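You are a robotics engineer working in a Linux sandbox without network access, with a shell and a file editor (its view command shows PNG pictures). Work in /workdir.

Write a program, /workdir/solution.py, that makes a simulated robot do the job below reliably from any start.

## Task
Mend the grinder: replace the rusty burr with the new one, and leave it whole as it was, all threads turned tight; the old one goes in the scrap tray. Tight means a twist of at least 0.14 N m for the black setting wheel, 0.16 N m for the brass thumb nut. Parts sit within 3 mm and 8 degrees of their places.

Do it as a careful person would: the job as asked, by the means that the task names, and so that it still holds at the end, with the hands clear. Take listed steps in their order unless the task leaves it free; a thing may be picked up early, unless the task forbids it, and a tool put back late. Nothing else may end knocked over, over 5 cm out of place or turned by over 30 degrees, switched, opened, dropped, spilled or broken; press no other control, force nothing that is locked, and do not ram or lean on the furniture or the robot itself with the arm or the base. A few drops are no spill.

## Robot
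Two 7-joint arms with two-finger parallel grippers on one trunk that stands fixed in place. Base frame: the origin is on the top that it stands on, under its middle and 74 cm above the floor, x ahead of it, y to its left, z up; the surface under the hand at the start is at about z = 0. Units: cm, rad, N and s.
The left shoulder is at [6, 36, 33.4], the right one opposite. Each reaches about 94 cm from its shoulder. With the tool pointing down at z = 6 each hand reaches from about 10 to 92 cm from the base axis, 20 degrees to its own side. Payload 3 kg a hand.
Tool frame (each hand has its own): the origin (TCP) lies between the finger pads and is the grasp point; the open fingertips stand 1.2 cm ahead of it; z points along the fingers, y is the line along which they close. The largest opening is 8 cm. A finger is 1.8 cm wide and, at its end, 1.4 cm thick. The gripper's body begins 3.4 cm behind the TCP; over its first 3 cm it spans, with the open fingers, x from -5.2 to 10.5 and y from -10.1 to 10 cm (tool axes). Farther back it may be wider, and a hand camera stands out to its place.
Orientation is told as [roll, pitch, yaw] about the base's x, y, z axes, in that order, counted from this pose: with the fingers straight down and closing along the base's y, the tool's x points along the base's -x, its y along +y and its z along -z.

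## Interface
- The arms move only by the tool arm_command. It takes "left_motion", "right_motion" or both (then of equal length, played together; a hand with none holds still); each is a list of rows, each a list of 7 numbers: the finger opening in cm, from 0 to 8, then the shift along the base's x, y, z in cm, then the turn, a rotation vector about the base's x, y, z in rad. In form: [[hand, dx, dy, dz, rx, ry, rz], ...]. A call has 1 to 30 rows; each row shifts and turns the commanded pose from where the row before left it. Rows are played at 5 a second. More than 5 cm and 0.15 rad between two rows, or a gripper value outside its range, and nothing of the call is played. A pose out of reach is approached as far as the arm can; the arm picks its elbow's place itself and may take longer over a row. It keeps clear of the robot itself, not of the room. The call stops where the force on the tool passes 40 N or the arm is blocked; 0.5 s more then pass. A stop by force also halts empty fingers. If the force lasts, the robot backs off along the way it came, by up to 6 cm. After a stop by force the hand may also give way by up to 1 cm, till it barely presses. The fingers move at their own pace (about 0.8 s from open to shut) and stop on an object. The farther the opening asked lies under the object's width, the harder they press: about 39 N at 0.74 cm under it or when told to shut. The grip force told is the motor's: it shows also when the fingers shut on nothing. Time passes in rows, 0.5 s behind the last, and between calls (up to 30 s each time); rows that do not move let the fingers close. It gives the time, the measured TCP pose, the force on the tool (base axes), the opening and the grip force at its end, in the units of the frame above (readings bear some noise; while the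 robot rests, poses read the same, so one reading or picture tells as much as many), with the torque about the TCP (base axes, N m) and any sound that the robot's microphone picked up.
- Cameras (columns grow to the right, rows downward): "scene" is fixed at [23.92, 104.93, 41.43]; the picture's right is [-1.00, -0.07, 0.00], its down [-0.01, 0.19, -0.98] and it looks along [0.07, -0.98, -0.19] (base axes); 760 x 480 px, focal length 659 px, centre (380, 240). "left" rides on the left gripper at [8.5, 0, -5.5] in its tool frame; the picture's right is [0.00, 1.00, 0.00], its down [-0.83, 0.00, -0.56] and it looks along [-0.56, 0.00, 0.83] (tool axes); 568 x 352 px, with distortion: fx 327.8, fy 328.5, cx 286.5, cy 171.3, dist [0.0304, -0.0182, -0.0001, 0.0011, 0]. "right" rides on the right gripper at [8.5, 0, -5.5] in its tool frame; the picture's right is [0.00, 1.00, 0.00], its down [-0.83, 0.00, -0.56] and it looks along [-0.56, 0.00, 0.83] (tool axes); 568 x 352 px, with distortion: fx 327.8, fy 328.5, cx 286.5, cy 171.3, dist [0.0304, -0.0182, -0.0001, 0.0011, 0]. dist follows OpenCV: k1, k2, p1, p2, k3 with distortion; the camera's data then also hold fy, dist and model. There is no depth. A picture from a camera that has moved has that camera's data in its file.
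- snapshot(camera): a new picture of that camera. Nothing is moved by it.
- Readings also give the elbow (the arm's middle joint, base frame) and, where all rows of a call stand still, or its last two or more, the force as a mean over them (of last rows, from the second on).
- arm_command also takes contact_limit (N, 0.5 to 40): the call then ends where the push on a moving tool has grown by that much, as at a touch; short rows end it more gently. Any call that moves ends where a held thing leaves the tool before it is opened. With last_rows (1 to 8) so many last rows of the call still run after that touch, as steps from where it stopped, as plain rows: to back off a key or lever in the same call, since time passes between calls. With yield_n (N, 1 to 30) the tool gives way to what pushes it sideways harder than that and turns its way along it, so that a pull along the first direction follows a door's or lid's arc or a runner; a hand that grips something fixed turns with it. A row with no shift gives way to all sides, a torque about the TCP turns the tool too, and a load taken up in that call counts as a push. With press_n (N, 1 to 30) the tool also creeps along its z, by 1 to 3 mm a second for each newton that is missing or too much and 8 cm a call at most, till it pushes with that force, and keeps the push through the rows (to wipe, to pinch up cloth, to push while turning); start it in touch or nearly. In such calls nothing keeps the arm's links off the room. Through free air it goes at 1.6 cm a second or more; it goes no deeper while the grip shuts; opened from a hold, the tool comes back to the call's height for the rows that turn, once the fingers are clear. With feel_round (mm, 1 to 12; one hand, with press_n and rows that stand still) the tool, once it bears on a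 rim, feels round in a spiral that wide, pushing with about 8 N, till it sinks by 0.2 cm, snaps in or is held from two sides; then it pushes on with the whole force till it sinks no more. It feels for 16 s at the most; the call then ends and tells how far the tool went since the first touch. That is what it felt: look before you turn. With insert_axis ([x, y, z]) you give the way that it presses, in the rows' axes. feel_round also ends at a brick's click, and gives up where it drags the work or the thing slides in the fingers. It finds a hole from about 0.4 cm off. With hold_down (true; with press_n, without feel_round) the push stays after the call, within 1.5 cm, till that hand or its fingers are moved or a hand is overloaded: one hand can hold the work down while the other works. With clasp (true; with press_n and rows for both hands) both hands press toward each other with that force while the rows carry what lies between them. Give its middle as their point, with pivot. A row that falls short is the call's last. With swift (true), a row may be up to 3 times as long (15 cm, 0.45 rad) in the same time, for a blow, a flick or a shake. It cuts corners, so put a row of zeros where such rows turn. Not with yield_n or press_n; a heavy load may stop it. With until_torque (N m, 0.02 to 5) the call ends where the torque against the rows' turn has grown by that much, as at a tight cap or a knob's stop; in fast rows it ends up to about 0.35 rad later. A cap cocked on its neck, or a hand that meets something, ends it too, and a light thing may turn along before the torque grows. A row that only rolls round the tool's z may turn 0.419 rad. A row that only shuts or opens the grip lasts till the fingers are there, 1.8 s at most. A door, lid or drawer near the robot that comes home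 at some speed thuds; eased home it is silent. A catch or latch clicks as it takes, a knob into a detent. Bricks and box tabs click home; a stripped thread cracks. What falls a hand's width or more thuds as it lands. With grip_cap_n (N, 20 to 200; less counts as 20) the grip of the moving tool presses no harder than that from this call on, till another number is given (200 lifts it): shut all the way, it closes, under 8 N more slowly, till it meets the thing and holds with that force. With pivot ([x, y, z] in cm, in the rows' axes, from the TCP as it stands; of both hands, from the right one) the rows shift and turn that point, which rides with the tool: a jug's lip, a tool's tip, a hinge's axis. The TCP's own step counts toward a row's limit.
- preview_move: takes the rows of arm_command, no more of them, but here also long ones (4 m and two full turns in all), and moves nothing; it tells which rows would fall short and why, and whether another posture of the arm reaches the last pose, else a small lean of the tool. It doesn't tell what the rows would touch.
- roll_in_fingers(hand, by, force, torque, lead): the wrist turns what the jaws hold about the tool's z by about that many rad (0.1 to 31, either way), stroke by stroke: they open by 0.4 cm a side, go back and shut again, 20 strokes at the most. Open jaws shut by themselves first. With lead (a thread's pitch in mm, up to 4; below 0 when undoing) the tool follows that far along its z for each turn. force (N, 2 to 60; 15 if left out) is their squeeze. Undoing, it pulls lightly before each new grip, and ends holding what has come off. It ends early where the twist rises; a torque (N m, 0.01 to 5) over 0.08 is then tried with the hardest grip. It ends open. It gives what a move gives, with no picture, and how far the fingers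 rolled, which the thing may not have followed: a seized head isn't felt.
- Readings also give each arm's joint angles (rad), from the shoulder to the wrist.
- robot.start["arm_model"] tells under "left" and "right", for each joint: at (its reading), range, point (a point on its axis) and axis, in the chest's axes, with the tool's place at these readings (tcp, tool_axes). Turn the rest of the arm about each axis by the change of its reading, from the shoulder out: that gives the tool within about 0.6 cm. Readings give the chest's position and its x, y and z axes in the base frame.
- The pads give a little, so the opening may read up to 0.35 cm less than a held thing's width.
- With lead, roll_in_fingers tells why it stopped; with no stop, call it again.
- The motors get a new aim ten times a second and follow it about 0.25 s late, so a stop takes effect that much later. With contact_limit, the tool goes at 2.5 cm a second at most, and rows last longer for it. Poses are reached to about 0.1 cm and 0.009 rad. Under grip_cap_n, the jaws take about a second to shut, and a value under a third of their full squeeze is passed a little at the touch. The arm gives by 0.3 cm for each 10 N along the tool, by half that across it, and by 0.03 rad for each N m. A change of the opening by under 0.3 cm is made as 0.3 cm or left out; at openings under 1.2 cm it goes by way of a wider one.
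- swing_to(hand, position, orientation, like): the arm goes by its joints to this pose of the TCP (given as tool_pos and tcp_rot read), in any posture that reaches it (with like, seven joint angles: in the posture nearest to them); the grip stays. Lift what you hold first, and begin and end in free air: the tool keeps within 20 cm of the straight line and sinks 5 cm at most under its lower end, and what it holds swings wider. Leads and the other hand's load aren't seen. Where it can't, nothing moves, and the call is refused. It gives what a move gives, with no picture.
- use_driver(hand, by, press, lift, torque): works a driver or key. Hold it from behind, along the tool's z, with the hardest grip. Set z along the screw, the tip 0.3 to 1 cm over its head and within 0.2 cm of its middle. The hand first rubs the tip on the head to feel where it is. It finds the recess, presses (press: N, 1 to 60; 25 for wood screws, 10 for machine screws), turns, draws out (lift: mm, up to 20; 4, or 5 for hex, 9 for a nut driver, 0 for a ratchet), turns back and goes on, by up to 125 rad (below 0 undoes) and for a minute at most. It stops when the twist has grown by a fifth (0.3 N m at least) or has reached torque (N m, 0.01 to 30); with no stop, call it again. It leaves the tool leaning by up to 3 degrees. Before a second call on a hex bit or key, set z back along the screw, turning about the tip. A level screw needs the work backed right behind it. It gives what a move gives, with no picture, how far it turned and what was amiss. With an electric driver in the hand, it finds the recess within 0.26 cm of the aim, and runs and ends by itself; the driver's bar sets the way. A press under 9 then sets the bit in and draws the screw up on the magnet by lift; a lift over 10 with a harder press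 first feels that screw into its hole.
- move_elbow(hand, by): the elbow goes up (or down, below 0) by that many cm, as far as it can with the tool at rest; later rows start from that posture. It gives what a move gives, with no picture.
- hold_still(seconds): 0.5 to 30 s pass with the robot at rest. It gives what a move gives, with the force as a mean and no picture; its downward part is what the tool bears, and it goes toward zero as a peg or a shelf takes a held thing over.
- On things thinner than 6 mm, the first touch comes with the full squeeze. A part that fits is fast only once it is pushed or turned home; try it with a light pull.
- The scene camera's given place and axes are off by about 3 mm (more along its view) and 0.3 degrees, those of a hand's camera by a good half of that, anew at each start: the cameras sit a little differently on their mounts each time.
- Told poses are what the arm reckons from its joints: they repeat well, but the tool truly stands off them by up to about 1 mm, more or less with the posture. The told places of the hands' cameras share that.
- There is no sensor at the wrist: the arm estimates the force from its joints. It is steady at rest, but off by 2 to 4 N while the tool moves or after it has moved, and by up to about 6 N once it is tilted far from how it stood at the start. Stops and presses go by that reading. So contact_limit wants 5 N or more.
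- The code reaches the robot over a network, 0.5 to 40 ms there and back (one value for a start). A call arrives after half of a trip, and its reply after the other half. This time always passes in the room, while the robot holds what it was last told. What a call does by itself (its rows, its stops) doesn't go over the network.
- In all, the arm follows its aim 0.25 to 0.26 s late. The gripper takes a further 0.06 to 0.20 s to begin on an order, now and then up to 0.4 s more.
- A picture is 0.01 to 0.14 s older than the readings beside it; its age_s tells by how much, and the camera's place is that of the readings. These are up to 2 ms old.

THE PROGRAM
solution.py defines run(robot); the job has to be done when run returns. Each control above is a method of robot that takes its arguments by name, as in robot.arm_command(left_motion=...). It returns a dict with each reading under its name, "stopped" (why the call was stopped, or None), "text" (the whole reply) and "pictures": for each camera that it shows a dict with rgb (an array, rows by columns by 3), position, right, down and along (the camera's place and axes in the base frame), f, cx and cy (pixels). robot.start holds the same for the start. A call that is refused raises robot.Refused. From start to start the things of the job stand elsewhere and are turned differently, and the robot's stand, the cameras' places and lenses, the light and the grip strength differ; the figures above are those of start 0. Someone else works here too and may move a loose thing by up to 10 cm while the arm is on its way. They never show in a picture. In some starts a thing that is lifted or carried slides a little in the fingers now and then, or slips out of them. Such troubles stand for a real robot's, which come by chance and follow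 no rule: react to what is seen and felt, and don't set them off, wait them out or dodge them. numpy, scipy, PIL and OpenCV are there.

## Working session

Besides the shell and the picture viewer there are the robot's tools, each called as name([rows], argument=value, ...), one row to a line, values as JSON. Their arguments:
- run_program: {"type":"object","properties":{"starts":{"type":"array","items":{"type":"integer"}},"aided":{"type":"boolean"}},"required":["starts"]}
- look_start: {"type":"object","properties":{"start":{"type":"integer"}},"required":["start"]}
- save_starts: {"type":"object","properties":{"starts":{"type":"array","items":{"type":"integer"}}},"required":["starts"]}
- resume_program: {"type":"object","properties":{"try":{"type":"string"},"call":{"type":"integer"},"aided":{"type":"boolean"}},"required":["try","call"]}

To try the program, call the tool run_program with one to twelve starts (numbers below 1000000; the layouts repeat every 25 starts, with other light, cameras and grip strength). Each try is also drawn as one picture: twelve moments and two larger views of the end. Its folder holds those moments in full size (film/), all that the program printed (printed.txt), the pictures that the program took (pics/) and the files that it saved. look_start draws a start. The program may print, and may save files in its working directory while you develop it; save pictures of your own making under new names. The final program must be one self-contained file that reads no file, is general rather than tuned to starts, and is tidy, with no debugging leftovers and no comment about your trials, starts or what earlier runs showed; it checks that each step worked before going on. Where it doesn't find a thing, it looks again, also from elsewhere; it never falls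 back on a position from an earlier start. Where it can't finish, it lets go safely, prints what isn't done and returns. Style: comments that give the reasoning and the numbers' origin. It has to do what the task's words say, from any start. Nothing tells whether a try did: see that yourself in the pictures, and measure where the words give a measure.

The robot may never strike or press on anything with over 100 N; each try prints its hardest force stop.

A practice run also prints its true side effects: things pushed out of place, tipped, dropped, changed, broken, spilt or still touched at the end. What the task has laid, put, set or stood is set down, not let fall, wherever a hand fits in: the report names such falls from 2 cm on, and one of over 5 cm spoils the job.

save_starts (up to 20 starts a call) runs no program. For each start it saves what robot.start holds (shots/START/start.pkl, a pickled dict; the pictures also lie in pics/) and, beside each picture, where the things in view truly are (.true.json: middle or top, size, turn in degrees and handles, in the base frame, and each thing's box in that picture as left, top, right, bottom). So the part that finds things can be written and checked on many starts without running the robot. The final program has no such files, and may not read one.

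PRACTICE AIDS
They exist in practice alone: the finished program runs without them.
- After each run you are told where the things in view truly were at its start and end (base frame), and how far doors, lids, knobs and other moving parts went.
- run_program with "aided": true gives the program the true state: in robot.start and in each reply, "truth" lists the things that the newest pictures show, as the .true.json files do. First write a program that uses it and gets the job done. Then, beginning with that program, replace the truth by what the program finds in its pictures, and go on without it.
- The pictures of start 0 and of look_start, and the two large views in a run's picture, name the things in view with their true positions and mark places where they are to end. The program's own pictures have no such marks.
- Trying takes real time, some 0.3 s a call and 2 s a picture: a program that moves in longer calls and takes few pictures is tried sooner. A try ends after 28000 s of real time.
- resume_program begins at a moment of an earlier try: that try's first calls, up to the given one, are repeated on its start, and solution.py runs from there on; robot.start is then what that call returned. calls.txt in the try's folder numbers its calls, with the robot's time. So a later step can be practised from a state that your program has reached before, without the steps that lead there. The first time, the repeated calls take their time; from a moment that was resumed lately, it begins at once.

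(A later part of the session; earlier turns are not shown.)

```bash
cd /workdir; cat dev/src/a_head.py dev/src/b_shapes.py
```

```text
"""Mend the spice grinder: change its rusty burr for the new one.

From the top down the shaft carries a thumb nut, the crank, the setting wheel, the hopper and
the burr.  They are taken off in that order and stood on the table, the rusty burr goes into
the scrap tray, and the stack is built up again on the new burr and screwed tight.

Lengths are in cm, angles in rad, forces in N and twists in N m, all in the base frame.
"""
import itertools
from dataclasses import dataclass, replace

import cv2
import numpy as np
from scipy import ndimage
from scipy.linalg import block_diag
from scipy.sparse.csgraph import dijkstra
from scipy.spatial import ConvexHull
from scipy.spatial.transform import Rotation

UP = np.array([0.0, 0.0, 1.0])
TURN = 2 * np.pi


class Stuck(Exception):
    """The job cannot go on."""


class Lost(Exception):
    """A step has failed and is to be tried afresh, after a search for the thing, if one is named."""

    def __init__(self, message, thing=None):
        super().__init__(message)
        self.thing = thing


class NoWay(Lost):
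    """An arm cannot get to where it was meant to go."""


def turn_about(axis, angle):
    return Rotation.from_rotvec(np.asarray(axis, float) * angle).as_matrix()


def heading(angle):
    return np.array([np.cos(angle), np.sin(angle), 0.0])


def wrap(angle, period=TURN):
    return (angle + period / 2) % period - period / 2


def unit(vector):
    return vector / max(np.linalg.norm(vector), 1e-9)


def apart(a, b):
    """Distance between two points as seen from above."""
    return float(np.hypot(a[0] - b[0], a[1] - b[1]))


# ------------------------------------------------------------------------------------------------
# The things: their measured shapes and how each is handled
# ------------------------------------------------------------------------------------------------

def circle(radius, z, x=0.0, count=32):
    angles = np.arange(count) * TURN / count
    return np.column_stack([x + radius * np.cos(angles), radius * np.sin(angles), np.full(count, float(z))])


def oblong(x0, x1, half, z, cut=0.0):
    """The corners of a level rectangle, cut off by so much."""
    side = [(x0, half - cut), (x0 + cut, half), (x1 - cut, half), (x1, half - cut)]
    return np.array([(x, y, z) for x, y in side] + [(x, -y, z) for x, y in side[::-1]], float)


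def square(half, z, cut=0.0):
    return oblong(-half, half, half, z, cut)


def lathe(*profile, x=0.0):
    """A round piece, from (radius, height) pairs."""
    return [circle(radius, z, x) for radius, z in profile]


def slab(half, z0, z1, bevel=0.0):
    """A square piece with bevelled edges."""
    return [square(half - bevel, z0), square(half, z0 + bevel, bevel),
            square(half, z1 - bevel, bevel), square(half - bevel, z1)]


def along_loop(loop, spacing, measure=None):
    """Evenly spaced points on a closed line, and the way the line runs at each.

    The spacing is taken along measure, another drawing of the same line, if that is given.
    """
    measure = loop if measure is None else measure
    lengths = np.linalg.norm(np.roll(measure, -1, 0) - measure, axis=1)
    ends = np.cumsum(lengths)
    count = int(np.clip(ends[-1] / spacing, 8, 300))
    marks = (np.arange(count) + 0.5) * ends[-1] / count
    side = np.searchsorted(ends, marks)
    runs = (np.roll(loop, -1, 0) - loop)[side]
    return loop[side] + runs * (1 - (ends[side] - marks) / lengths[side])[:, None], runs


class Shape:
    """A thing's form in its own axes, with the origin under its middle and z along its axis.

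    pieces: convex pieces, each a list of level loops; their outlines show as edges in a picture.
    rims:   further loops that show as edges.
    marks:  (colour, weight, points): what colour a picture has, or lacks, where the points fall.
    """

    def __init__(self, pieces, rims=(), marks=()):
        self.pieces, self.rims, self.marks = list(pieces), list(rims), list(marks)
        self.colour = marks[0][0] if marks else None
        self.corners = [np.vstack(piece) for piece in pieces]
        self.faces = [np.unique(ConvexHull(corners).equations.round(3), axis=0) for corners in self.corners]
        layers = [layer for piece in pieces for low, high in zip(piece, piece[1:])
                  for layer in np.linspace(low, high, int(abs(high[0, 2] - low[0, 2]) / 1.5) + 2)]
        points = np.vstack([along_loop(layer, 0.7)[0] for layer in layers])
        self.cloud = points[np.unique(np.round(points / 0.5), axis=0, return_index=True)[1]]
        self.extremes = np.vstack(self.corners)

    def carrying(self, other, height):
        """This shape with another one on its axis."""
        lift = height * UP
        return Shape(self.pieces + [[loop + lift for loop in piece] for piece in other.pieces],
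                     self.rims + [rim + lift for rim in other.rims],
                     self.marks + [(colour, weight / 2, points + lift) for colour, weight, points in other.marks if colour == 'brass'])


def dots(radius, z, x=0.0):
    return circle(radius, z, x, 10)


def frame(half, z):
    return along_loop(square(half, z), half / 2)[0]


SHAFT_TOP = 16.6
BODY = Shape([slab(5.93, 0, 1.3, 0.15), slab(4.88, 1.3, 6.72), slab(5.47, 6.72, 7.04, 0.15),
              lathe((0.38, 7.1), (0.38, 14.3), (0.21, 16.5))], [circle(2.57, 7.84)],
             marks=[('grey', 1.0, frame(4.7, 7.1)), ('grey', -0.7, frame(6.8, 7.1)), ('wood', 0.3, dots(11.5, 0))])
TRAY = Shape([[square(5.25, 0, 0.73), square(5.45, 2.05, 0.73)]],
             marks=[('blue', 1.0, frame(4.5, 1.5)), ('blue', -0.7, frame(6.5, 1.5))])
BOARD = Shape([slab(4.97, 0, 0.85)], [square(4.52, 0.85)],
              marks=[('grey', 1.0, frame(4.2, 0.6)), ('grey', -0.7, frame(6.0, 0.6)), ('wood', 0.3, frame(6.0, 0.6))])
NUT = Shape([lathe((1.15, 0), (1.23, 0.2), (1.23, 1.17), (1.14, 1.37), (0.91, 1.62), (0.25, 1.72))],
            [circle(1.15, 0), circle(0.3, 0)],
            marks=[('brass', 1.0, dots(0.7, 0.9)), ('brass', -0.6, dots(2.3, 0.9))])
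WHEEL = Shape([lathe((1.53, 0), (1.53, 1.24))], [circle(1.53, 1.24), circle(0.42, 1.24), circle(0.42, 0)],
              marks=[('dark', 1.0, dots(1.0, 0.7)), ('dark', -0.6, dots(2.6, 0.7))])
BURR_PIECES = [lathe((1.67, 0), (1.68, 1.25), (1.36, 1.9), (0.95, 2.57))]
BURR_RIMS = [circle(0.95, 2.57), circle(0.45, 2.57), circle(0.45, 0)]
BURR = Shape(BURR_PIECES, BURR_RIMS, marks=[('grey', 1.0, dots(0.7, 2.6))])
RUSTY = Shape(BURR_PIECES, BURR_RIMS, marks=[('rust', 1.0, dots(1.0, 1.3)), ('rust', -0.6, dots(3.0, 1.3))])
HOPPER = Shape([lathe((2.38, 0), (2.34, 3.3)), lathe((2.34, 3.3), (2.82, 4.7), (2.86, 5.8))],
               [circle(2.86, 5.8), circle(2.66, 5.8), circle(1.0, 5.8), circle(0.43, 5.8),
                circle(2.38, 0), circle(1.9, 0), oblong(1.0, 2.6, 0.4, 5.8), oblong(-2.6, -1.0, 0.4, 5.8)],
               marks=[('brass', 1.0, np.vstack([dots(2.3, 5.3), dots(1.5, 2.5)])), ('brass', -0.6, dots(5.0, 3.0))])
CRANK = Shape([lathe((1.08, 0), (1.08, 1.27)), [oblong(0.8, 7.9, 0.64, 0.75), oblong(0.8, 7.9, 0.64, 1.0)],
               lathe((0.6, 1.0), (0.72, 1.45), (1.17, 2.1), (1.16, 3.48), (0.8, 3.85), x=7.08)],
              [circle(1.08, 1.27), square(0.3, 1.27), circle(1.08, 0)],
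              marks=[('grey', 1.0, np.vstack([dots(0.6, 1.0), np.linspace((1.5, 0, 0.9), (5.5, 0, 0.9), 10)])),
                     ('grey', -0.6, oblong(-2.5, 6, 2.3, 0.6, 2.0))])


@dataclass(eq=False)
class Thing:
    name: str
    shape: Shape
    place: np.ndarray = None
    turn: np.ndarray = None

    @property
    def yaw(self):
        return float(np.arctan2(self.turn[1, 0], self.turn[0, 0]))

    @property
    def tilt(self):
        return float(np.arccos(np.clip(self.turn[2, 2], -1, 1)))

    @property
    def round(self):
        return False

    def stand(self, place, yaw=0.0):
        self.place, self.turn = np.array(place, float), turn_about(UP, yaw)

    def world(self, points):
        return self.place + points @ self.turn.T


@dataclass(eq=False)
class Part(Thing):
    seat: float = 0.0  # the height of its foot on the grinder
    grip: float = 0.0  # the TCP's height over its foot: the fingertips stay just off what it stands on
    width: float = 0.0  # between the shut fingers
    opening: float = 0.0  # of the fingers on their way round it
    lean: float = 0.0  # of the hand that takes it off the shaft or puts it on
    holds: tuple = ()  # its yaws as seen from the hand, if it is not round
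    rests: tuple = ()  # the turns in which it can lie on the table, upright first
    handles: tuple = ()  # points in round pieces, by which it is gripped when it has fallen over
    pitch: float = 0.0  # of its thread
    entry: float = 0.0  # how far over its seat the thread begins
    tight: float = 0.0  # the twist that the task asks for
    squeeze: float = 40.0  # while it is screwed on
    mounted: bool = True
    rise: float = 0.0  # how far over its seat it now sits
    in_hand: tuple = None
    tumbled: bool = False  # whether it was gripped as it lay, rather than upright about its axis

    @property
    def fallen(self):
        return self.tilt > 0.25

    @property
    def round(self):
        """Whether it looks the same at any yaw."""
        return not self.holds and abs(self.turn[2, 2]) > 0.95

    def lay(self, point, spot, turn):
        """Rest the part in that turn on the level of a spot, with a point of it over the spot."""
        self.place, self.turn = spot - np.append(turn[:2] @ point, (self.shape.extremes @ turn[2]).min()), turn

    def resting_tilt(self, tilt):
        """Upright, on its side or upside down: how it ends at the worst if let go of at a tilt."""
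        edge = np.arctan2(self.width / 2, self.shape.cloud[:, 2].mean())  # where its middle is over its rim
        return np.digitize(tilt + 0.17, [edge, np.pi - edge]) * TURN / 4

    def come_to_rest(self, spot):
        tilt = self.resting_tilt(self.tilt) * self.tumbled
        self.turn = turn_about(unit(np.cross(self.turn[:, 2], UP)), self.tilt - tilt) @ self.turn
        self.lay(np.zeros(3), spot, self.turn if tilt else turn_about(UP, self.yaw) @ self.rests[0])

    def hold(self, tool):
        """Note where the part sits in the axes of a tool that grips it as it stands."""
        self.in_hand = (self.place - tool.tcp) @ tool.turn, tool.turn.T @ self.turn

    def follow(self, tool):
        self.place, self.turn = tool.tcp + tool.turn @ self.in_hand[0], tool.turn @ self.in_hand[1]

    def depth(self, ups):
        """How far the held part reaches under the TCP, given the way up in the tool's axes."""
        return -((self.in_hand[0] + self.shape.extremes @ self.in_hand[1].T) @ ups.T).min(0)

    def upright_lean(self):
        """The lean of the hand at which the held part stands upright."""
        x, _, z = self.in_hand[1][:, 2]
        return float(np.arctan2(x, -z))


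def make_parts():
    tipped = lambda *degrees: tuple(turn_about([0, 1, 0], np.radians(angle)) for angle in degrees)
    on_axis = lambda *heights: tuple(z * UP for z in heights)
    behind = np.radians([0, 8, -8, 15, -15])
    burr = dict(seat=7.7, width=3.3, opening=5.0, lean=np.radians(44), rests=tipped(0, 90, 120, 180), handles=on_axis(0.8))
    return (Part('thumb nut', NUT, seat=15.6, grip=1.3, width=2.42, opening=4.4, rests=tipped(0, 90, 180),
                 handles=on_axis(0.75), pitch=0.08, entry=0.5, tight=0.16),
            Part('crank', CRANK, seat=14.3, grip=1.35, width=2.05, opening=4.0, holds=(*behind, *(np.pi + behind[::-1])),
                 rests=tipped(2) + tuple(turn_about([1, 0, 0], angle) for angle in np.radians([77, -77, 105, -105])),
                 handles=(np.array([7.08, 0, 2.8]),)),
            Part('setting wheel', WHEEL, seat=13.0, grip=1.35, width=3.08, opening=5.0, rests=tipped(0, 90),
                 handles=on_axis(0.62), pitch=0.125, entry=0.52, tight=0.14, squeeze=30.0),
            Part('hopper', HOPPER, seat=7.1, grip=6.5, width=5.7, opening=7.7, holds=tuple(np.arange(36) * TURN / 36),
                 rests=tipped(0, 83, 180), handles=on_axis(5.2, 1.2)),
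            Part('rusty burr', RUSTY, grip=1.75, **burr),
            Part('new burr', BURR, grip=1.9, mounted=False, **burr))
```

```bash
cd /workdir; cat dev/src/c_vision.py dev/src/cz_table.py
```

```text
# ------------------------------------------------------------------------------------------------
# Seeing
# ------------------------------------------------------------------------------------------------

COLOURS = ('wood', 'brass', 'rust', 'blue', 'grey', 'dark', 'glare')
WOOD_TINT = np.array([0.32, 0.43])  # log(red / green) and log(green / blue) of the table in white light


def finger(side, width):
    """One finger in the tool's axes, drawn a little stout, as it only serves to hide things."""
    loops = [(1.05, -0.1, 1.55, 1.3), (1.05, -0.1, 1.75, -1.0), (1.3, 0.0, 3.2, -3.4)]
    return [np.array([(x * half, side * (width / 2 + y), z) for x, y in ((-1, y0), (1, y0), (1, y1), (-1, y1))])
            for half, y0, y1, z in loops]


def sample(image, pixels):
    """The image between its pixels; zero outside it."""
    flat = np.zeros(((pixels[..., 0].size // 1000 + 1) * 1000, 2), np.float32)  # OpenCV wants short rows
    flat[:pixels[..., 0].size] = pixels.reshape(-1, 2)
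    values = cv2.remap(image, flat.reshape(-1, 1000, 2), None, cv2.INTER_LINEAR)
    return values.reshape(len(flat), *image.shape[2:])[:pixels[..., 0].size].reshape(pixels.shape[:-1] + image.shape[2:])


class View:
    """A picture from a hand's camera, freed of the lens's distortion and sorted into colours and edges."""

    def __init__(self, picture, arm):
        self.focal = np.array([picture['f'], picture.get('fy', picture['f'])])
        self.centre = np.array([picture['cx'], picture['cy']])
        self.told = np.array(picture['position']), np.array([picture[axis] for axis in ('right', 'down', 'along')]).T
        self.mount = arm.mount
        width = arm.reading('width')
        self.fingers = Thing('fingers', Shape([finger(-1, width), finger(1, width)]), arm.tcp, arm.turn)
        lens = np.array([[self.focal[0], 0, self.centre[0]], [0, self.focal[1], self.centre[1]], [0, 0, 1]])
        maps = cv2.initUndistortRectifyMap(lens, np.array(picture.get('dist', [0.0] * 5)), None, lens,
                                           picture['rgb'].shape[1::-1], cv2.CV_32FC1)
        self.rgb = cv2.remap(picture['rgb'].astype(np.float32), *maps, cv2.INTER_LINEAR, borderMode=cv2.BORDER_REPLICATE)
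        self.clear = 1 - self.cover([self.fingers])
        self.clear[:3] = self.clear[-3:] = self.clear[:, :3] = self.clear[:, -3:] = 0
        self.sort_colours(arm)
        self.find_edges()

    def sort_colours(self, arm):
        rgb = cv2.GaussianBlur(self.rgb, (0, 0), 1.0)
        tint = -np.diff(np.log(rgb + 6), axis=2)  # the 6 keeps the grain of dark spots out of it
        woody = (np.abs(tint - WOOD_TINT) < [0.2, 0.3]).all(2) & (self.clear > 0)
        if arm.cast is None:  # the first picture is mostly of the table, and gives the camera's cast
            arm.cast = np.median(tint[woody], axis=0) - WOOD_TINT
        warm, yellow = np.moveaxis(tint - arm.cast, 2, 0)
        light = rgb[..., 1] / (np.median(rgb[woody][:, 1]) if woody.sum() > 2000 else 140)
        glare = rgb.min(2) > 215
        brass = (yellow > 0.85) | ((yellow > 0.5) & (yellow > 3 * warm))
        rust = (warm > 0.33) & (warm > np.minimum(yellow + 0.09, 0.52)) & ~brass
        blue = (warm < -0.17) & (yellow < -0.12)
        grey = (np.abs(warm) < 0.15) & (np.abs(yellow) < 0.2) & ~blue
        dark = (grey & (light < 0.85)) | ((light < 0.25) & ~brass & ~rust & (yellow < 0.3))
        wood = (warm > 0.12) & (yellow > 0.12) & ~(brass | rust | grey | dark)
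        masks = (wood, brass, rust, blue, grey | dark, dark, glare)
        self.colours = {name: mask * self.clear for name, mask in zip(COLOURS, masks)}

    def find_edges(self):
        """The colour gradients' products, in shares of the local brightness, so that shade does no harm."""
        rgb = cv2.GaussianBlur(self.rgb, (0, 0), 0.8)
        level = cv2.GaussianBlur(self.rgb.mean(2), (0, 0), 7) + 25
        across, down = (cv2.Scharr(rgb, -1, *way, scale=1 / 32) / level[..., None] for way in ((1, 0), (0, 1)))
        self.gradients = np.dstack([(across ** 2).mean(2), (across * down).mean(2), (down ** 2).mean(2)])

    def camera(self):
        """The camera's place and axes, with what has been learnt about its mount."""
        place, axes = self.told
        return place + axes @ self.mount[:3], axes @ turn_about(self.mount[3:], 1)

    def project(self, points):
        place, axes = self.camera()
        local = (points - place) @ axes
        return local[..., :2] / np.maximum(local[..., 2:], 0.5) * self.focal + self.centre

    def hull(self, corners):
        return corners[cv2.convexHull(self.project(corners).astype(np.float32), returnPoints=False)[:, 0]]

    def cover(self, things, margin=0):
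        """The part of the picture that the things take up."""
        mask = np.zeros(self.rgb.shape[:2], np.uint8)
        for thing in things:
            for corners in thing.shape.corners:
                cv2.fillConvexPoly(mask, np.round(self.project(self.hull(thing.world(corners)))).astype(np.int32), 1)
        return cv2.dilate(mask, np.ones((2 * margin + 1,) * 2, np.uint8)).astype(np.float32)

    def hidden(self, points, things):
        """Whether the ray to each point runs through one of the things, by more than a graze."""
        eye = self.camera()[0]
        hidden = np.zeros(len(points), bool)
        for thing in things:
            start, rays = (eye - thing.place) @ thing.turn, (points - eye) @ thing.turn
            for faces in thing.shape.faces:
                outside, slopes = faces[:, :3] @ start + faces[:, 3] + 0.03, rays @ faces[:, :3].T + 1e-9
                crossings = -outside / slopes
                entry = np.where(slopes < 0, crossings, 0).max(1)
                hidden |= entry < np.where(slopes > 0, crossings, 1).min(1).clip(max=1)
        return hidden

    def outline(self, thing, others):
        """Points, 3 pixels apart, on the edges that a thing should show here, and the edges' normals."""
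        loops = [self.hull(thing.world(corners)) for corners in thing.shape.corners]
        loops += [thing.world(rim) for rim in thing.shape.rims]
        points, runs = map(np.vstack, zip(*(along_loop(loop, 3, self.project(loop)) for loop in loops)))
        pixels = self.project(points)
        normals = (self.project(points + 1e-3 * runs) - pixels) @ [[0, -1], [1, 0]]
        shown = np.flatnonzero(sample(self.clear, pixels) > 0.99)
        shown = shown[~self.hidden(points[shown], [thing, *others])]
        return points[shown], normals[shown] / np.linalg.norm(normals[shown], axis=1, keepdims=True)

    def edge_strength(self, pixels, normals):
        """From 0 to 1, how sharply the picture changes along the normals and not across them."""
        xx, xy, yy = np.moveaxis(sample(self.gradients, pixels), -1, 0)
        x, y = np.moveaxis(normals, -1, 0)
        lengthwise = xx * x * x + 2 * xy * x * y + yy * y * y
        excess = np.sqrt(np.abs(lengthwise)) - np.sqrt(np.abs(xx + yy - lengthwise))
        excess = np.maximum(excess, 0) * sample(self.clear, pixels)
        return excess / (excess + 0.03)  # the wood's grain stays under 0.015, a part's edge is over 0.04


def colour_scores(shape, views, places, turn, others=()):
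    """How well the pictures' colours suit a shape at each of the places; what others cover does not count."""
    clears = [view.clear * (1 - view.cover(others, 2)) for view in views]
    scores = 0.0
    for colour, weight, points in shape.marks:
        found = seen = 0.0
        for view, clear in zip(views, clears):
            pixels = view.project(places[:, None] + points @ turn.T)
            found = found + sample(view.colours[colour] * clear, pixels).mean(1)
            seen = seen + sample(clear, pixels).mean(1)
        scores = scores + weight * found / (seen + 0.2)  # so that a glimpse counts for less than a full view
    return scores


def peaks(scores, places, count, spacing):
    """The indices of the best places that lie at least so far apart."""
    scores, best = scores.copy(), []
    while len(best) < count and scores.max() > -np.inf:
        best.append(np.argmax(scores))
        scores[np.hypot(*(places[:, :2] - places[best[-1], :2]).T) < spacing] = -np.inf
    return best


def slack_of(shift, turn=0.0, lift=0.0, tilt=0.0):
    """The slack of a thing that stands on a more or less level face."""
    sizes = np.array([shift, shift, lift, tilt, tilt, turn])
    return np.diag(sizes)[sizes > 0]


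def fit(thing, views, slack, others=(), learn_mount=False, rough=False):
    """Move a thing till its edges lie on those of the pictures; gives how well they do, from 0 to 1.

    slack has a row (shift, turn) for each way in which the thing may be off, sized by how far.
    With learn_mount, the camera's place on its hand is set right along with it.
    """
    mount, free = views[0].mount, len(slack)
    if learn_mount:  # the task gives about 2 mm and 0.2 degrees
        slack = block_diag(slack, np.diag([0.2] * 3 + [0.004] * 3))
    start = thing.place, thing.turn, mount.copy()

    def put(amounts):
        change = amounts @ slack
        thing.place, thing.turn = start[0] + change[:3], turn_about(change[3:6], 1) @ start[1]
        if learn_mount:
            mount[:] = start[2] + change[6:]

    amounts, quality = np.zeros(len(slack)), 0.0
    dice = np.random.default_rng(0)
    for spread in (1.0,) if rough else (1.0, 0.25, 0.0, 0.0):
        outlines = [(view, *view.outline(thing, others)) for view in views]
        outlines = [(view, (points - thing.place) @ thing.turn, normals) for view, points, normals in outlines if len(points)]
        if sum(len(points) for _, points, _ in outlines) < 12:
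            return 0.0

        # How far each edge point moves along its normal for each way of being off ...
        def offsets(amounts):
            put(amounts)
            return np.concatenate([(view.project(thing.world(points)) * normals).sum(1) for view, points, normals in outlines])
        moves = np.column_stack([offsets(amounts + 0.01 * way) for way in np.eye(len(slack))])
        moves = 100 * (moves - offsets(amounts)[:, None])
        # ... and the picture's edges along that normal, in steps of half a pixel.
        reach = min(spread * np.abs(moves).sum(1).max(), 40) + 5
        steps = np.arange(-2 * int(reach), 2 * int(reach) + 1) / 2
        edges = np.vstack([view.edge_strength(view.project(thing.world(points))[:, None] + steps[:, None] * normals[:, None], normals[:, None])
                           for view, points, normals in outlines])
        rows = np.arange(len(edges))
        at = lambda table, shifts: table[rows, np.clip(np.round(2 * (shifts - steps[0])).astype(int), 0, len(steps) - 1)]

        change = np.zeros(len(slack))
        if spread:  # try many poses at once, as the nearest edge need not be the right one
            trials = np.zeros((2000, len(slack)))
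            trials[1:, :free] = dice.uniform(-spread, spread, (1999, free))
            scores = at(ndimage.gaussian_filter1d(edges, 2.0), trials @ moves.T).mean(1)
            change = trials[np.argmax(scores - 0.02 * ((amounts + trials) ** 2).sum(1))]
        for _ in range(8):  # each point is drawn toward the strong edges within a pixel or two of it
            pull = edges ** 4 * np.exp(-0.5 * ((steps - (moves @ change)[:, None]) / 1.3) ** 2)
            mass = pull.sum(1) + 1e-9
            weighted = moves.T * (mass / (mass + 0.2))
            change = np.linalg.solve(weighted @ moves + 4 * np.eye(len(slack)), weighted @ (pull @ steps / mass) - 4 * amounts)
        amounts = amounts + change
        put(amounts)
        quality = at(edges, moves @ change).sum() / (len(edges) + 5)
    return quality


def find(thing, views, places, turns, others=(), tries=2):
    """Set a thing where the pictures show it best, among the places and turns; gives that merit.

    Its colours pick the likely places and its edges decide among them.
    """
    size = np.ptp(thing.shape.cloud[:, 1])
    scores = np.array([colour_scores(thing.shape, views, places, turn, others) for turn in turns])
    found = []
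    for index in peaks(scores.max(0), places, tries, size / 2):
        thing.place, thing.turn = places[index], turns[np.argmax(scores[:, index])]
        edges = fit(thing, views, slack_of(1.3, 0.2 * (len(turns) > 1)), others)
        colours = colour_scores(thing.shape, views, thing.place[None], thing.turn, others)[0]
        found.append((edges + 0.5 * colours, thing.place, thing.turn))
    merit, thing.place, thing.turn = max(found, key=lambda item: item[0])
    return merit


def lump_scores(view, places, part, known):
    """How much each place looks like a lump of a part's size and colour, and whether the picture can tell.

    The known parts and the lamps' glare do not count.
    """
    eye, axes = view.camera()
    glare = cv2.dilate(cv2.erode(view.colours['glare'], np.ones((9, 9))), np.ones((35, 35)))
    clear = view.clear * (1 - glare) * (1 - view.cover(known, 3))
    ways, middles = circle(1, 0, count=12)[:, None, :2], view.project(places)
    radii = 0.54 * part.width * view.focal[0] / np.maximum((places - eye) @ axes[:, 2], 5)
    rings = lambda *sizes: middles[:, None, None] + ways * np.multiply.outer(radii, sizes)[:, None, :, None]
    pixels = rings(*np.linspace(0.7, 1.4, 10))
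    strengths = (view.edge_strength(pixels, ways) * sample(clear, pixels)).max(2)
    edges = np.sort(strengths, axis=1)[:, :8].mean(1)  # a straight edge fills only the best third
    inside, outside = (sample(view.colours[part.shape.colour] * clear, rings(*sizes)).mean((1, 2)) for sizes in ((0.3, 0.7), (1.9,)))
    return edges + 0.4 * np.maximum(inside - outside, 0), sample(clear, middles)


def colour_share(thing, views):
    """How much of what a thing covers in the pictures has its colour."""
    masks = [view.cover([thing]) * view.clear for view in views]
    found = sum((mask * view.colours[thing.shape.colour]).sum() for mask, view in zip(masks, views))
    return found / (sum(mask.sum() for mask in masks) + 1)


def recognise(part, views, spot, others):
    """Lay a part about a spot in the way that suits the pictures best; gives how well its edges and colour do."""
    middle = (part.shape.corners[0].min(0) + part.shape.corners[-1].max(0)) / 2
    points = [middle] if len(part.shape.corners) < 3 else [0.6 * UP, *part.handles]  # the crank's hub or its knob
    slack = slack_of(0.25 * part.width + 0.4, 0.25)
    trials = []
    for rest in part.rests:
        poses = []
        for turn in level_turns(TURN, TURN / 16) if part.holds or abs(rest[2, 2]) < 0.9 else [np.eye(3)]:
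            for point in points:
                part.lay(point, spot, turn @ rest)
                poses.append((fit(part, views, slack, others, rough=True), part.place, part.turn))
        for _, part.place, part.turn in sorted(poses, key=lambda pose: -pose[0])[:2]:
            quality = fit(part, views, slack_of(0.3, 0.15, 0.05), others)
            trials.append((quality - 0.03 * part.fallen, part.place, part.turn))  # in doubt, it stands upright
    quality, part.place, part.turn = max(trials, key=lambda trial: trial[0])
    return quality + 0.3 * colour_share(part, views)


def grid(middle, reach, step, z=0.0):
    """Places on a level disc."""
    offsets = np.arange(-reach, reach + 1e-6, step)
    return np.array([(middle[0] + x, middle[1] + y, z) for x in offsets for y in offsets if np.hypot(x, y) <= reach])


def level_turns(period, step=np.radians(15)):
    return [turn_about(UP, yaw) for yaw in np.arange(0, period - 1e-6, step)]


class Table:
    """Where the table top is free, on a grid of 1 cm.  All else counts as a wall."""

    CORNER = np.array([-14.0, -70.0])
    SIZE = (98, 141)
    LOW_WALL = 28.0  # within the table's outline: a little over the leaflet that stands there
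    HIGH_WALL = 42.0  # beyond it: the tallest thing on the counter

    def __init__(self, views):
        self.cells = np.dstack([*(np.indices(self.SIZE) + self.CORNER[:, None, None]), np.zeros(self.SIZE)])
        self.views = views
        bare = np.any([sample(self.bare(view), view.project(self.cells)) > 0.5 for view in views], axis=0)
        # The counter is of wood too, but its side parts it from the top on which the robot stands.
        patches, _ = ndimage.label(ndimage.binary_opening(bare, np.ones((3, 3))))
        near = patches[(patches > 0) & (np.linalg.norm(self.cells, axis=2) < 45)]
        self.top = patches == np.argmax(np.bincount(near, minlength=2))
        self.wall_in([], [])

    @staticmethod
    def bare(view):
        """The wood in a picture, with the lamps' glare on it."""
        wood = view.colours['wood'] > 0
        holes, count = ndimage.label(ndimage.binary_fill_holes(wood) & ~wood)
        shade = ndimage.mean(view.colours['dark'] + view.colours['blue'], holes, np.arange(count + 1))
        return (wood | ((holes > 0) & (shade[holes] < 0.1))).astype(np.float32)

    def wall_in(self, things, posts):
        """Leave as wall only what neither the things, which may move, nor the robot's posts account for."""
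        strange, covered = np.zeros((2, *self.SIZE), bool)
        for view in self.views:
            pixels = view.project(self.cells)
            shown, behind = sample(view.clear, pixels) > 0.5, sample(view.cover(things, 6), pixels) > 0
            strange |= shown & ~behind
            covered |= shown & behind
        free = self.top | (covered & ~strange)
        for post in posts:
            free |= np.linalg.norm(self.cells[..., :2] - post[:2], axis=2) < 17
        free |= ~ndimage.binary_opening(~free, np.ones((3, 3)))
        self.gaps = ndimage.distance_transform_edt(free)
        within = cv2.fillConvexPoly(np.zeros(self.SIZE), cv2.convexHull(np.argwhere(self.top)[:, ::-1].astype(np.int32)), 1)
        heights = np.where(free, 0, np.where(within, self.LOW_WALL, self.HIGH_WALL))
        roof = (self.cells + heights[..., None] * UP)[::4, ::4][~free[::4, ::4]]
        faces = [self.cells[(heights >= z) & ndimage.binary_dilation(heights < z)][::2] + z * UP
                 for z in np.arange(3.5, self.HIGH_WALL + 1, 3.5)]
        self.walls = np.vstack([roof, *faces])

    def places(self, step=1):
        """The places on the top, and those that things on it may hide."""
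        return self.cells[::step, ::step][ndimage.distance_transform_edt(~self.top)[::step, ::step] < 9]

    def hides(self, eye, points):
        """Whether a low wall stands between an eye and each point."""
        shares = np.linspace(0, min(self.LOW_WALL / eye[2], 1), 8)
        return np.any([self.gap(points + share * (eye - points)) < 0.5 for share in shares], axis=0)

    def gap(self, points):
        return ndimage.map_coordinates(self.gaps, (points[:, :2] - self.CORNER).T, order=1)
```

```bash
cd /workdir; cat dev/src/d_arm.py
```

```text
# ------------------------------------------------------------------------------------------------
# Arms
# ------------------------------------------------------------------------------------------------

TOOL_DOWN = np.diag([-1.0, 1.0, -1.0])  # the tool's axes at roll = pitch = yaw = 0
ROW_TURN = 0.14  # a row may turn 0.15 rad ...
ROW_ROLL = 0.418  # ... or 0.419 rad if it only rolls about the tool's z
CALL_ROWS = 30
HIGH = 46.0  # the hands start at up to this height, so the room is free there
LEANS = (-0.7, 1.15)  # the hand leans no farther, to keep the wrist off the table


@dataclass
class Pose:
    """A pose of the tool.  Its fingers always close along a level line.

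    yaw is the heading of the side that faces away from the camera; it counts on past a half
    turn, as the wrist does.  lean tips the gripper's body toward that side and so lifts the camera.
    """
    tcp: np.ndarray
    yaw: float
    lean: float = 0.0

    @property
    def turn(self):
        return turn_about(UP, self.yaw) @ turn_about([0, 1, 0], self.lean) @ TOOL_DOWN

    def near(self, other):
        return np.linalg.norm(self.tcp - other.tcp) + abs(self.yaw - other.yaw) + abs(self.lean - other.lean) < 0.01

    def shifted(self, shift):
        return Pose(self.tcp + shift, self.yaw, self.lean)

    def at_height(self, z):
        return self.shifted((z - self.tcp[2]) * UP)


class Arm:
    """One arm: its readings, what it can reach, and its moves."""

    def __init__(self, robot, side):
        self.robot, self.side = robot, side
        self.outward = 1.0 if side == 'left' else -1.0
        self.reply = robot.start
        self.load = None  # the part in the fingers
        self.span = 0.0  # the width at which they last shut
        self.mount = np.zeros(6)  # shift and turn by which the camera sits off its told place
        self.cast = None  # the camera's colour cast
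        self.opening = min(self.reading('width'), 8.0)
        model = robot.start['arm_model'][side]
        shoulder, elbow, wrist = np.array(model['point'])[[0, 3, 4]]
        tool_z = self.turn[:, 2]
        self.shoulder = shoulder + robot.start['chest position']
        self.upper_arm = np.linalg.norm(elbow - shoulder)
        self.forearm = np.linalg.norm(wrist - elbow)
        self.hand_length = (model['tcp'] - wrist) @ tool_z
        self.wrist_offset = np.linalg.norm(np.cross(model['tcp'] - wrist, tool_z))
        self.roll_middle = np.mean(model['range'][6])
        self.roll_span = np.ptp(model['range'][6]) / 2
        self.resume()

    def reading(self, name):
        return self.reply[f'{self.side}_{name}']

    @property
    def tcp(self):
        return np.array(self.reading('tool_pos'))

    @property
    def turn(self):
        return Rotation.from_euler('xyz', self.reading('tcp_rot')).as_matrix() @ TOOL_DOWN

    def resume(self):
        """Count on from the measured pose, as the robot does after a stop."""
        self.aim = self.tcp, self.turn
        x, y, z = self.turn.T
        yaw = np.arctan2(-y[0], y[1])
        self.pose = self.make_pose(self.tcp, yaw, np.arctan2(x[2], -z[2]))

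    def bearing(self, point):
        return np.arctan2(point[1] - self.shoulder[1], point[0] - self.shoulder[0])

    def middle_yaw(self, point):
        """The yaw that has joint 7 in the middle of its range."""
        return self.bearing(point) + self.outward * self.roll_middle

    def make_pose(self, tcp, yaw, lean=0.0):
        """The pose with its yaw counted the way round that the wrist can get there."""
        middle = self.middle_yaw(tcp)
        return Pose(np.array(tcp, float), middle + wrap(yaw - middle), lean)

    def posture(self, pose):
        """Roughly: elbow, wrist and flange with the elbow up, and the least slack of the joints (rad).

        The wrist's centre lies beside the tool's axis, toward the forearm, and the forearm's
        slope follows from the wrist's centre; a few rounds settle both.  Joint 6 bends 0.58 rad
        past straight, so the wrist keeps its side till the forearm is about that much steeper.
        """
        x, _, z = pose.turn.T
        flange = pose.tcp - self.hand_length * z
        along = heading(self.bearing(flange))
        for _ in range(4):
            beside = unit(along - (along @ z) * z)
            wrist = flange - self.wrist_offset * beside
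            span = np.linalg.norm(wrist - self.shoulder)
            corner = (span ** 2 + self.forearm ** 2 - self.upper_arm ** 2) / (2 * span * self.forearm)
            slope = np.arcsin((wrist[2] - self.shoulder[2]) / span) - np.arccos(np.clip(corner, -1, 1))
            out = heading(self.bearing(wrist))
            along = np.cos(slope + 0.3) * out + np.sin(slope + 0.3) * UP
        elbow = wrist - self.forearm * (np.cos(slope) * out + np.sin(slope) * UP)
        roll = -self.outward * np.arctan2(np.cross(beside, -x) @ z, -beside @ x)
        slack = min(self.roll_span - abs(wrap(roll - self.roll_middle)),
                    np.arccos(np.clip(along @ z, -1, 1)) - 0.1,  # joint 6's stop
                    (span - 21) / 10,  # the elbow's stop, at about 20 cm from the shoulder
                    (self.upper_arm + self.forearm - 0.7 - span) / 6)  # stretched out
        return np.array([elbow, wrist, flange]), slack

    def line(self, goal, step):
        """Poses on the straight way from the last asked pose to the goal."""
        start = self.pose
        swing = np.hypot(goal.yaw - start.yaw, goal.lean - start.lean)
        count = int(max(np.linalg.norm(goal.tcp - start.tcp) / step, swing / ROW_TURN)) + 1
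        return [Pose(start.tcp + k * (goal.tcp - start.tcp), start.yaw + k * (goal.yaw - start.yaw),
                     start.lean + k * (goal.lean - start.lean))
                for k in np.arange(1, count + 1) / count]

    def polar(self, pose):
        """A pose as reach and bearing from the shoulder, height, yaw and lean."""
        return np.array([apart(pose.tcp, self.shoulder), self.bearing(pose.tcp), pose.tcp[2], pose.yaw, pose.lean])

    def from_polar(self, reach, bearing, z, yaw, lean=0.0):
        return Pose(self.shoulder * [1, 1, 0] + reach * heading(bearing) + z * UP, yaw, lean)

    def arc(self, start, goal, step=4.0):
        """Poses on a curve round the shoulder; unlike a line it never cuts in toward the arm."""
        a, b = self.polar(start), self.polar(goal)
        length = np.linalg.norm((b - a)[:3] * [1, max(a[0], b[0]), 1])
        count = int(max(length / step, np.linalg.norm((b - a)[3:]) / ROW_TURN)) + 1
        return [self.from_polar(*values) for values in np.linspace(a, b, count + 1)[1:]]

    def rows(self, poses):
        """Rows through the poses, rounded as the robot rounds them, and the aim they end at."""
        (tcp, turn), rows = self.aim, []
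        for pose in poses:
            shift = np.round(pose.tcp - tcp, 2)
            swing = np.round(Rotation.from_matrix(pose.turn @ turn.T).as_rotvec(), 3)
            tcp, turn = tcp + shift, turn_about(swing, 1) @ turn
            rows.append([self.opening, *shift, *swing])
        return rows, (tcp, turn)

    def can_play(self, poses):
        """Ask the robot whether it could follow the poses; it knows its own body best."""
        poses = poses[::-(len(poses) // CALL_ROWS + 1)][::-1]
        reply = self.robot.preview_move(**{f'{self.side}_motion': np.array(self.rows(poses)[0]).tolist()})
        return f'{self.side} hand would fall short' not in reply

    def command(self, rows, **options):
        """Play rows; True if they ran to their end.  Raises Lost if the load has gone."""
        self.reply = self.robot.arm_command(**{f'{self.side}_motion': np.array(rows, float).tolist()}, **options)
        stopped = self.reply['stopped']
        if stopped or 'press_n' in options:
            self.resume()
        if self.load and self.reading('width') < self.span / 2:
            lost, self.load = self.load, None
            lost.follow(self)
            raise Lost(f'the {lost.name} slipped out of the fingers', lost)
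        return not stopped

    def play(self, poses, **options):
        for first in range(0, len(poses), CALL_ROWS):
            batch = poses[first:first + CALL_ROWS]
            rows, self.aim = self.rows(batch)
            self.pose = batch[-1]
            if not self.command(rows, **options):
                return False
        return True

    def move(self, goal, step=3.0, **options):
        return self.play(self.line(goal, step), **options)

    def shift(self, by, step=3.0, **options):
        return self.move(self.pose.shifted(by), step, **options)

    def settle(self, goal):
        """Go to a pose close by, and trim off the millimetre by which the arm may miss it."""
        self.move(goal, 1.0)
        for _ in range(2):
            miss = goal.tcp - self.tcp
            if np.linalg.norm(miss[:2]) < 0.025 and abs(miss[2]) < 0.06:
                break
            self.shift(miss)

    def stretch_out(self, bearing, z):
        """Reach out level, with the shoulder facing the hand and the upper arm leaning toward it."""
        tcp = self.from_polar(60, bearing, z, bearing).tcp
        self.reply = self.robot.swing_to(hand=self.side, position=tcp.tolist(), orientation=[0, 0, float(bearing)],
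                                         like=[float(-self.outward * bearing), 0.1, 0, 1.6, 0, 1.3, 0])
        self.resume()

    def raise_elbow(self):
        """The arm lets its elbow drift outward, or swings it there at a tight spot; posture() has it up."""
        if np.linalg.norm(self.posture(self.pose)[0][0] - self.reading('elbow')) > 9:
            self.reply = self.robot.move_elbow(hand=self.side, by=30)

    def look(self):
        return View(self.robot.snapshot(camera=self.side)['pictures'][self.side], self)

    def open(self, opening):
        self.load, self.opening = None, opening
        self.command([[opening] + [0] * 6])

    def release(self):
        self.open(min(self.reading('width') + 1.0, 8.0))

    def grip(self, part, squeeze=40.0):
        """Shut the fingers on a part with at most that force."""
        self.opening = 0.0
        self.command([[0] * 7], grip_cap_n=squeeze)
        self.span = self.reading('width')
        # The pads give by 0.35 cm at most; a fallen part may be caught anywhere, but is nowhere under 1.2 cm.
        if self.span < 0.8 or (abs(self.span - part.width) > 0.35 and not part.tumbled):
            raise Lost(f'the fingers did not shut on the {part.name}', part)

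    def roll(self, yaw, rise=0.0):
        """Roll the upright tool about its own axis to a yaw, in the longest rows allowed."""
        count = int(abs(yaw - self.pose.yaw) / ROW_ROLL) + 1
        turns = np.diff(np.round(np.linspace(0, yaw - self.pose.yaw, count + 1), 3))
        rises = np.diff(np.round(np.linspace(0, rise, count + 1), 2))
        self.aim = self.aim[0] + rises.sum() * UP, turn_about(UP, turns.sum()) @ self.aim[1]
        self.pose = Pose(self.pose.tcp + rises.sum() * UP, self.pose.yaw + turns.sum())
        return self.command([[self.opening, 0, 0, dz, 0, 0, a] for dz, a in zip(rises, turns)])

    def feel_down(self, reach, force):
        """Press the load down and feel round in a spiral (reach in mm) till it finds its hole."""
        self.command([[0] * 7] * 2, press_n=force, feel_round=reach, insert_axis=[0, 0, -1])


def hand_boxes(opening):
    """The gripper as boxes in the tool's axes: rows of (lower corner, upper corner)."""
    gap = opening / 2
    boxes = [[(-2.1, -10.2, -5.0), (2.1, 10.2, -3.4)],  # the palm's narrow front
             [(-3.2, -10.4, -10.5), (3.2, 10.4, -4.8)],  # its body
             [(-5.2, -3.0, -10.0), (-3.0, 3.0, -4.3)],  # the box on its back
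             [(7.0, -2.5, -9.0), (10.6, 2.5, -3.6)],  # the camera
             [(3.0, -2.5, -11.5), (9.5, 2.5, -6.5)]]  # the camera's bracket
    for side in (-1, 1):
        for thick, z0, z1 in ((1.4, -1.0, 1.2), (2.7, -3.4, -1.0)):  # a finger's end and its root
            y0, y1 = sorted([side * gap, side * (gap + thick)])
            boxes.append([(-0.95, y0, z0), (0.95, y1, z1)])
    return np.array(boxes)


def hand_corners(opening):
    return np.array([corner for box in hand_boxes(opening) for corner in itertools.product(*box.T)])


def hand_depth(ups):
    """How far the gripper reaches under the TCP, with a millimetre to spare, given the way up in its axes."""
    return 0.1 - (hand_corners(0.0) @ ups.T).min(0)


def landing_leans(part):
    """Leans at which to set a held part down, and how far from upright each leaves it.

    The first raises it most, the second just enough to tip it the same way, and the third is the
    easiest for the arm.  The camera on one side and the box on the other limit the lean near the
    table; a fallen part is let go of from up to 1.2 cm if that is what it takes.
    """
    leans = np.append(np.linspace(*LEANS, 60), np.clip(part.upright_lean(), *LEANS))
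    ups = np.column_stack([np.sin(leans), 0 * leans, -np.cos(leans)])
    falls = np.maximum(hand_depth(ups) - part.depth(ups), 0)
    tilts = np.arccos(np.clip(ups @ part.in_hand[1][:, 2], -1, 1))
    heights = part.depth(ups) + ups @ (part.in_hand[0] + part.in_hand[1] @ part.shape.cloud.mean(0))  # of its middle
    costs = (np.maximum(tilts - 0.3, 0) + 0.2 * tilts + 0.08 * falls + 0.02 * heights + 0.01 * np.abs(leans),
             np.abs(leans - 0.2) + 10 * part.resting_tilt(tilts + 0.05), np.abs(leans - 0.2))
    best = [np.argmin(np.where(falls < 1.2, cost, np.inf)) for cost in costs]
    return leans[best], tilts[best]


def trunk_balls(working, idle):
    """The robot's post, the arms' bases and the idle upper arm as balls: rows of (x, y, z, radius)."""
    balls = [(0, 0, 3, 5.2), (1.5, 0, 9, 5), (-6, 0, 10, 5)]
    balls += [(-0.23 * (z - 10), 0, z, 3.2) for z in range(14, 80, 4)]
    for arm, height in ((working, 30), (idle, 70)):
        x, y, _ = arm.shoulder
        balls += [(x, y, z, 6) for z in range(15, height, 5)] + [(x - 9, y, 2, 9)]
        # The foot, with the margin that the robot keeps from it: 11 cm round up to 15 cm high.
        balls += [(*point, 3.5) for z in (2, 7, 11.5) for point in circle(7.5, z, count=14) + [x, y, 0]]
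        side = heading(arm.bearing(arm.tcp) + np.pi / 2)
        balls += [(*(arm.shoulder + k * side), 6.2) for k in (-7.5, -4, 0, 4, 7.5)]
    return np.array(balls, float)


class Room:
    """How much room one arm has at a pose, among balls that stand for all else."""

    PLENTY = 4.0
    THICKNESS = np.array([[5.5], [6.0], [6.0], [5.0], [4.5], [4.0]])  # the radii of the links

    def __init__(self, arm, balls, opening, load=None):
        self.corners = hand_corners(opening)
        self.bodies = [(np.zeros(3), np.eye(3), hand_boxes(opening))]  # place and axes on the tool, and boxes in those axes
        if load:
            self.bodies.append((*load.in_hand, np.array([[corners.min(0), corners.max(0)] for corners in load.shape.corners])))
        self.arm, self.balls = arm, balls

    def clearance(self, pose):
        """The least gap to anything, in cm; below zero if the pose is out of reach."""
        (elbow, wrist, flange), slack = self.arm.posture(pose)
        turn = pose.turn
        if slack < 0.1 or pose.tcp[2] + (self.corners @ turn[2]).min() < -0.05:
            return 10 * min(slack - 0.1, 0.0) - 0.1
        centres, radii = self.balls[:, :3], self.balls[:, 3]
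        gaps = [self.PLENTY]
        near = np.linalg.norm(centres - pose.tcp, axis=1) - radii < 21
        for place, axes, boxes in self.bodies if near.any() else ():
            local = (((centres[near] - pose.tcp) @ turn - place) @ axes)[:, None]
            outside = np.maximum(np.maximum(boxes[:, 0] - local, local - boxes[:, 1]), 0)
            gaps.append((np.sqrt((outside ** 2).sum(2).min(1)) - radii[near]).min())
        # The forearm reaches round the wrist on the trunk's side, 13 cm out; when the elbow drifts,
        # that bulge swings back by up to 0.4 rad.
        z = turn[:, 2]
        bulge = wrist + 8.5 * self.arm.outward * unit(np.cross(z, flange - wrist))
        swung = flange + turn_about(z, 0.4 * self.arm.outward) @ (bulge - flange)
        ends = np.array([(pose.tcp - 15 * z, flange - 4 * z), (flange, wrist), (wrist, elbow),
                         (wrist, bulge), (bulge, swung), (bulge, (wrist + elbow) / 2)])
        runs, offsets = ends[:, 1] - ends[:, 0], centres - ends[:, :1]
        along = (offsets @ runs[..., None])[..., 0]
        shares = np.clip(along / (runs ** 2).sum(1)[:, None], 0, 1)
        squares = (offsets ** 2).sum(2) - 2 * shares * along + shares ** 2 * (runs ** 2).sum(1)[:, None]
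        return min(*gaps, (np.sqrt(np.abs(squares)) - radii - self.THICKNESS).min())

    def merit(self, pose):
        """Rates a pose to work at, coming from above: room counts first, then slack in the joints."""
        gap = self.clearance(pose)
        for rise in (4, 8):
            if gap > 0.2:
                gap = min(gap, self.clearance(pose.shifted(rise * UP)))
        if gap <= 0.2:
            return -np.inf
        return 2 * np.sqrt(gap) + 3 * min(self.arm.posture(pose)[1], 0.6)



class Route:
    """The clear ways of a hand from where it is to a goal, each as a list of corners."""

    def __init__(self, arm, room, goal):
        self.arm, self.room, self.start, self.goal = arm, room, arm.pose, goal
        self.tightest = min(room.clearance(self.start) - 0.05, 0.2)

    def clear(self, a, b):
        """A way keeps 0.9 cm from things, and 0.2 cm over its ends; it may leave a start that is tighter."""
        for pose in self.arm.arc(a, b, 2.0)[::-1]:
            over = min(apart(pose.tcp, self.start.tcp) + 5 * abs(pose.yaw - self.start.yaw),
                       apart(pose.tcp, self.goal.tcp) + 5 * abs(pose.yaw - self.goal.yaw)) < 1.0
            leaving = np.linalg.norm(pose.tcp - self.start.tcp) < 5.0 and self.tightest < 0.2
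            if self.room.clearance(pose) < (self.tightest if leaving else 0.2 if over else 0.9):
                return False
        return True

    def plain(self):
        """Ways up, across and down, short ones first.

        Across is either straight round the shoulder, with the hand turning early, evenly or late,
        or by a detour that swings nearer to the shoulder or farther from it.
        """
        arm, start, goal, ways = self.arm, self.start, self.goal, []
        low, high = sorted([start.tcp[2], goal.tcp[2]])
        bearing, sweep = arm.bearing(start.tcp), arm.bearing(goal.tcp) - arm.bearing(start.tcp)
        detours = [[], [Pose(goal.tcp, start.yaw + sweep, start.lean)], [Pose(start.tcp, goal.yaw - sweep, goal.lean)]]
        for reach, roll in itertools.product((32, 40, 48), np.linspace(start.yaw, goal.yaw - sweep, 3)):
            detours.append([arm.from_polar(reach, bearing + k * sweep, 0, roll + k * sweep) for k in (0.2, 0.8)])
            detours.append([arm.from_polar(reach, (bearing + sweep / 2) / 2, 0, roll + sweep / 2)])
        for z in (*np.arange(high, max(high, HIGH) + 0.1, 3.0), *np.arange(high - 3, max(low, 20), -3.0)):
            for detour in detours:
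                corners = [pose.at_height(z) for pose in (start, *detour, goal)]
                length = sum(apart(a.tcp, b.tcp) for a, b in zip(corners, corners[1:]))
                ways.append((length + 2 * abs(z - high) + 5 * len(detour), [start, *corners, goal]))
        for _, corners in sorted(ways, key=lambda way: way[0]):
            if all(self.clear(a, b) for a, b in list(zip(corners, corners[1:]))[::-1]):
                yield corners

    def winding(self):
        """Ways through a net of free poses, strewn round both ends and between them, for tight places."""
        ends = np.array([self.arm.polar(self.start), self.arm.polar(self.goal)])
        scale = np.array([1, 45, 1, 10, 15])  # about how far the hand moves for each
        dice = np.random.default_rng(0)
        shares = dice.uniform(-0.5, 1.5, (900, 1)).clip(0, 1)
        strewn = ends[0] + shares * (ends[1] - ends[0]) + dice.normal(0, 1, (900, 5)) * dice.uniform(1, 14, (900, 1)) / scale
        strewn[:, 2] += dice.uniform(0, 1, 900) ** 3 * (HIGH - strewn[:, 2])
        free = (node for node in strewn if node[2] > 6 and self.room.clearance(self.arm.from_polar(*node)) > 1.5)
        nodes = np.array([*ends, *itertools.islice(free, 250)])
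        poses = [self.arm.from_polar(*node) for node in nodes]
        costs = 3 + np.linalg.norm((nodes[:, None] - nodes) * scale, axis=2) ** 1.2
        checked = set()
        for _ in range(300):  # take the shortest way, and strike out its first hop that is not clear
            before = dijkstra(costs, indices=1, return_predecessors=True)[1]
            if before[0] < 0:
                return
            way = [0]
            while way[-1] != 1:
                way.append(before[way[-1]])
            for a, b in zip(way, way[1:]):
                if (a, b) not in checked and not self.clear(poses[a], poses[b]):
                    break
                checked.add((a, b))
            else:
                yield [poses[index] for index in way]
                a, b = way[len(way) // 2 - 1], way[len(way) // 2]
            costs[a, b] = costs[b, a] = np.inf
```

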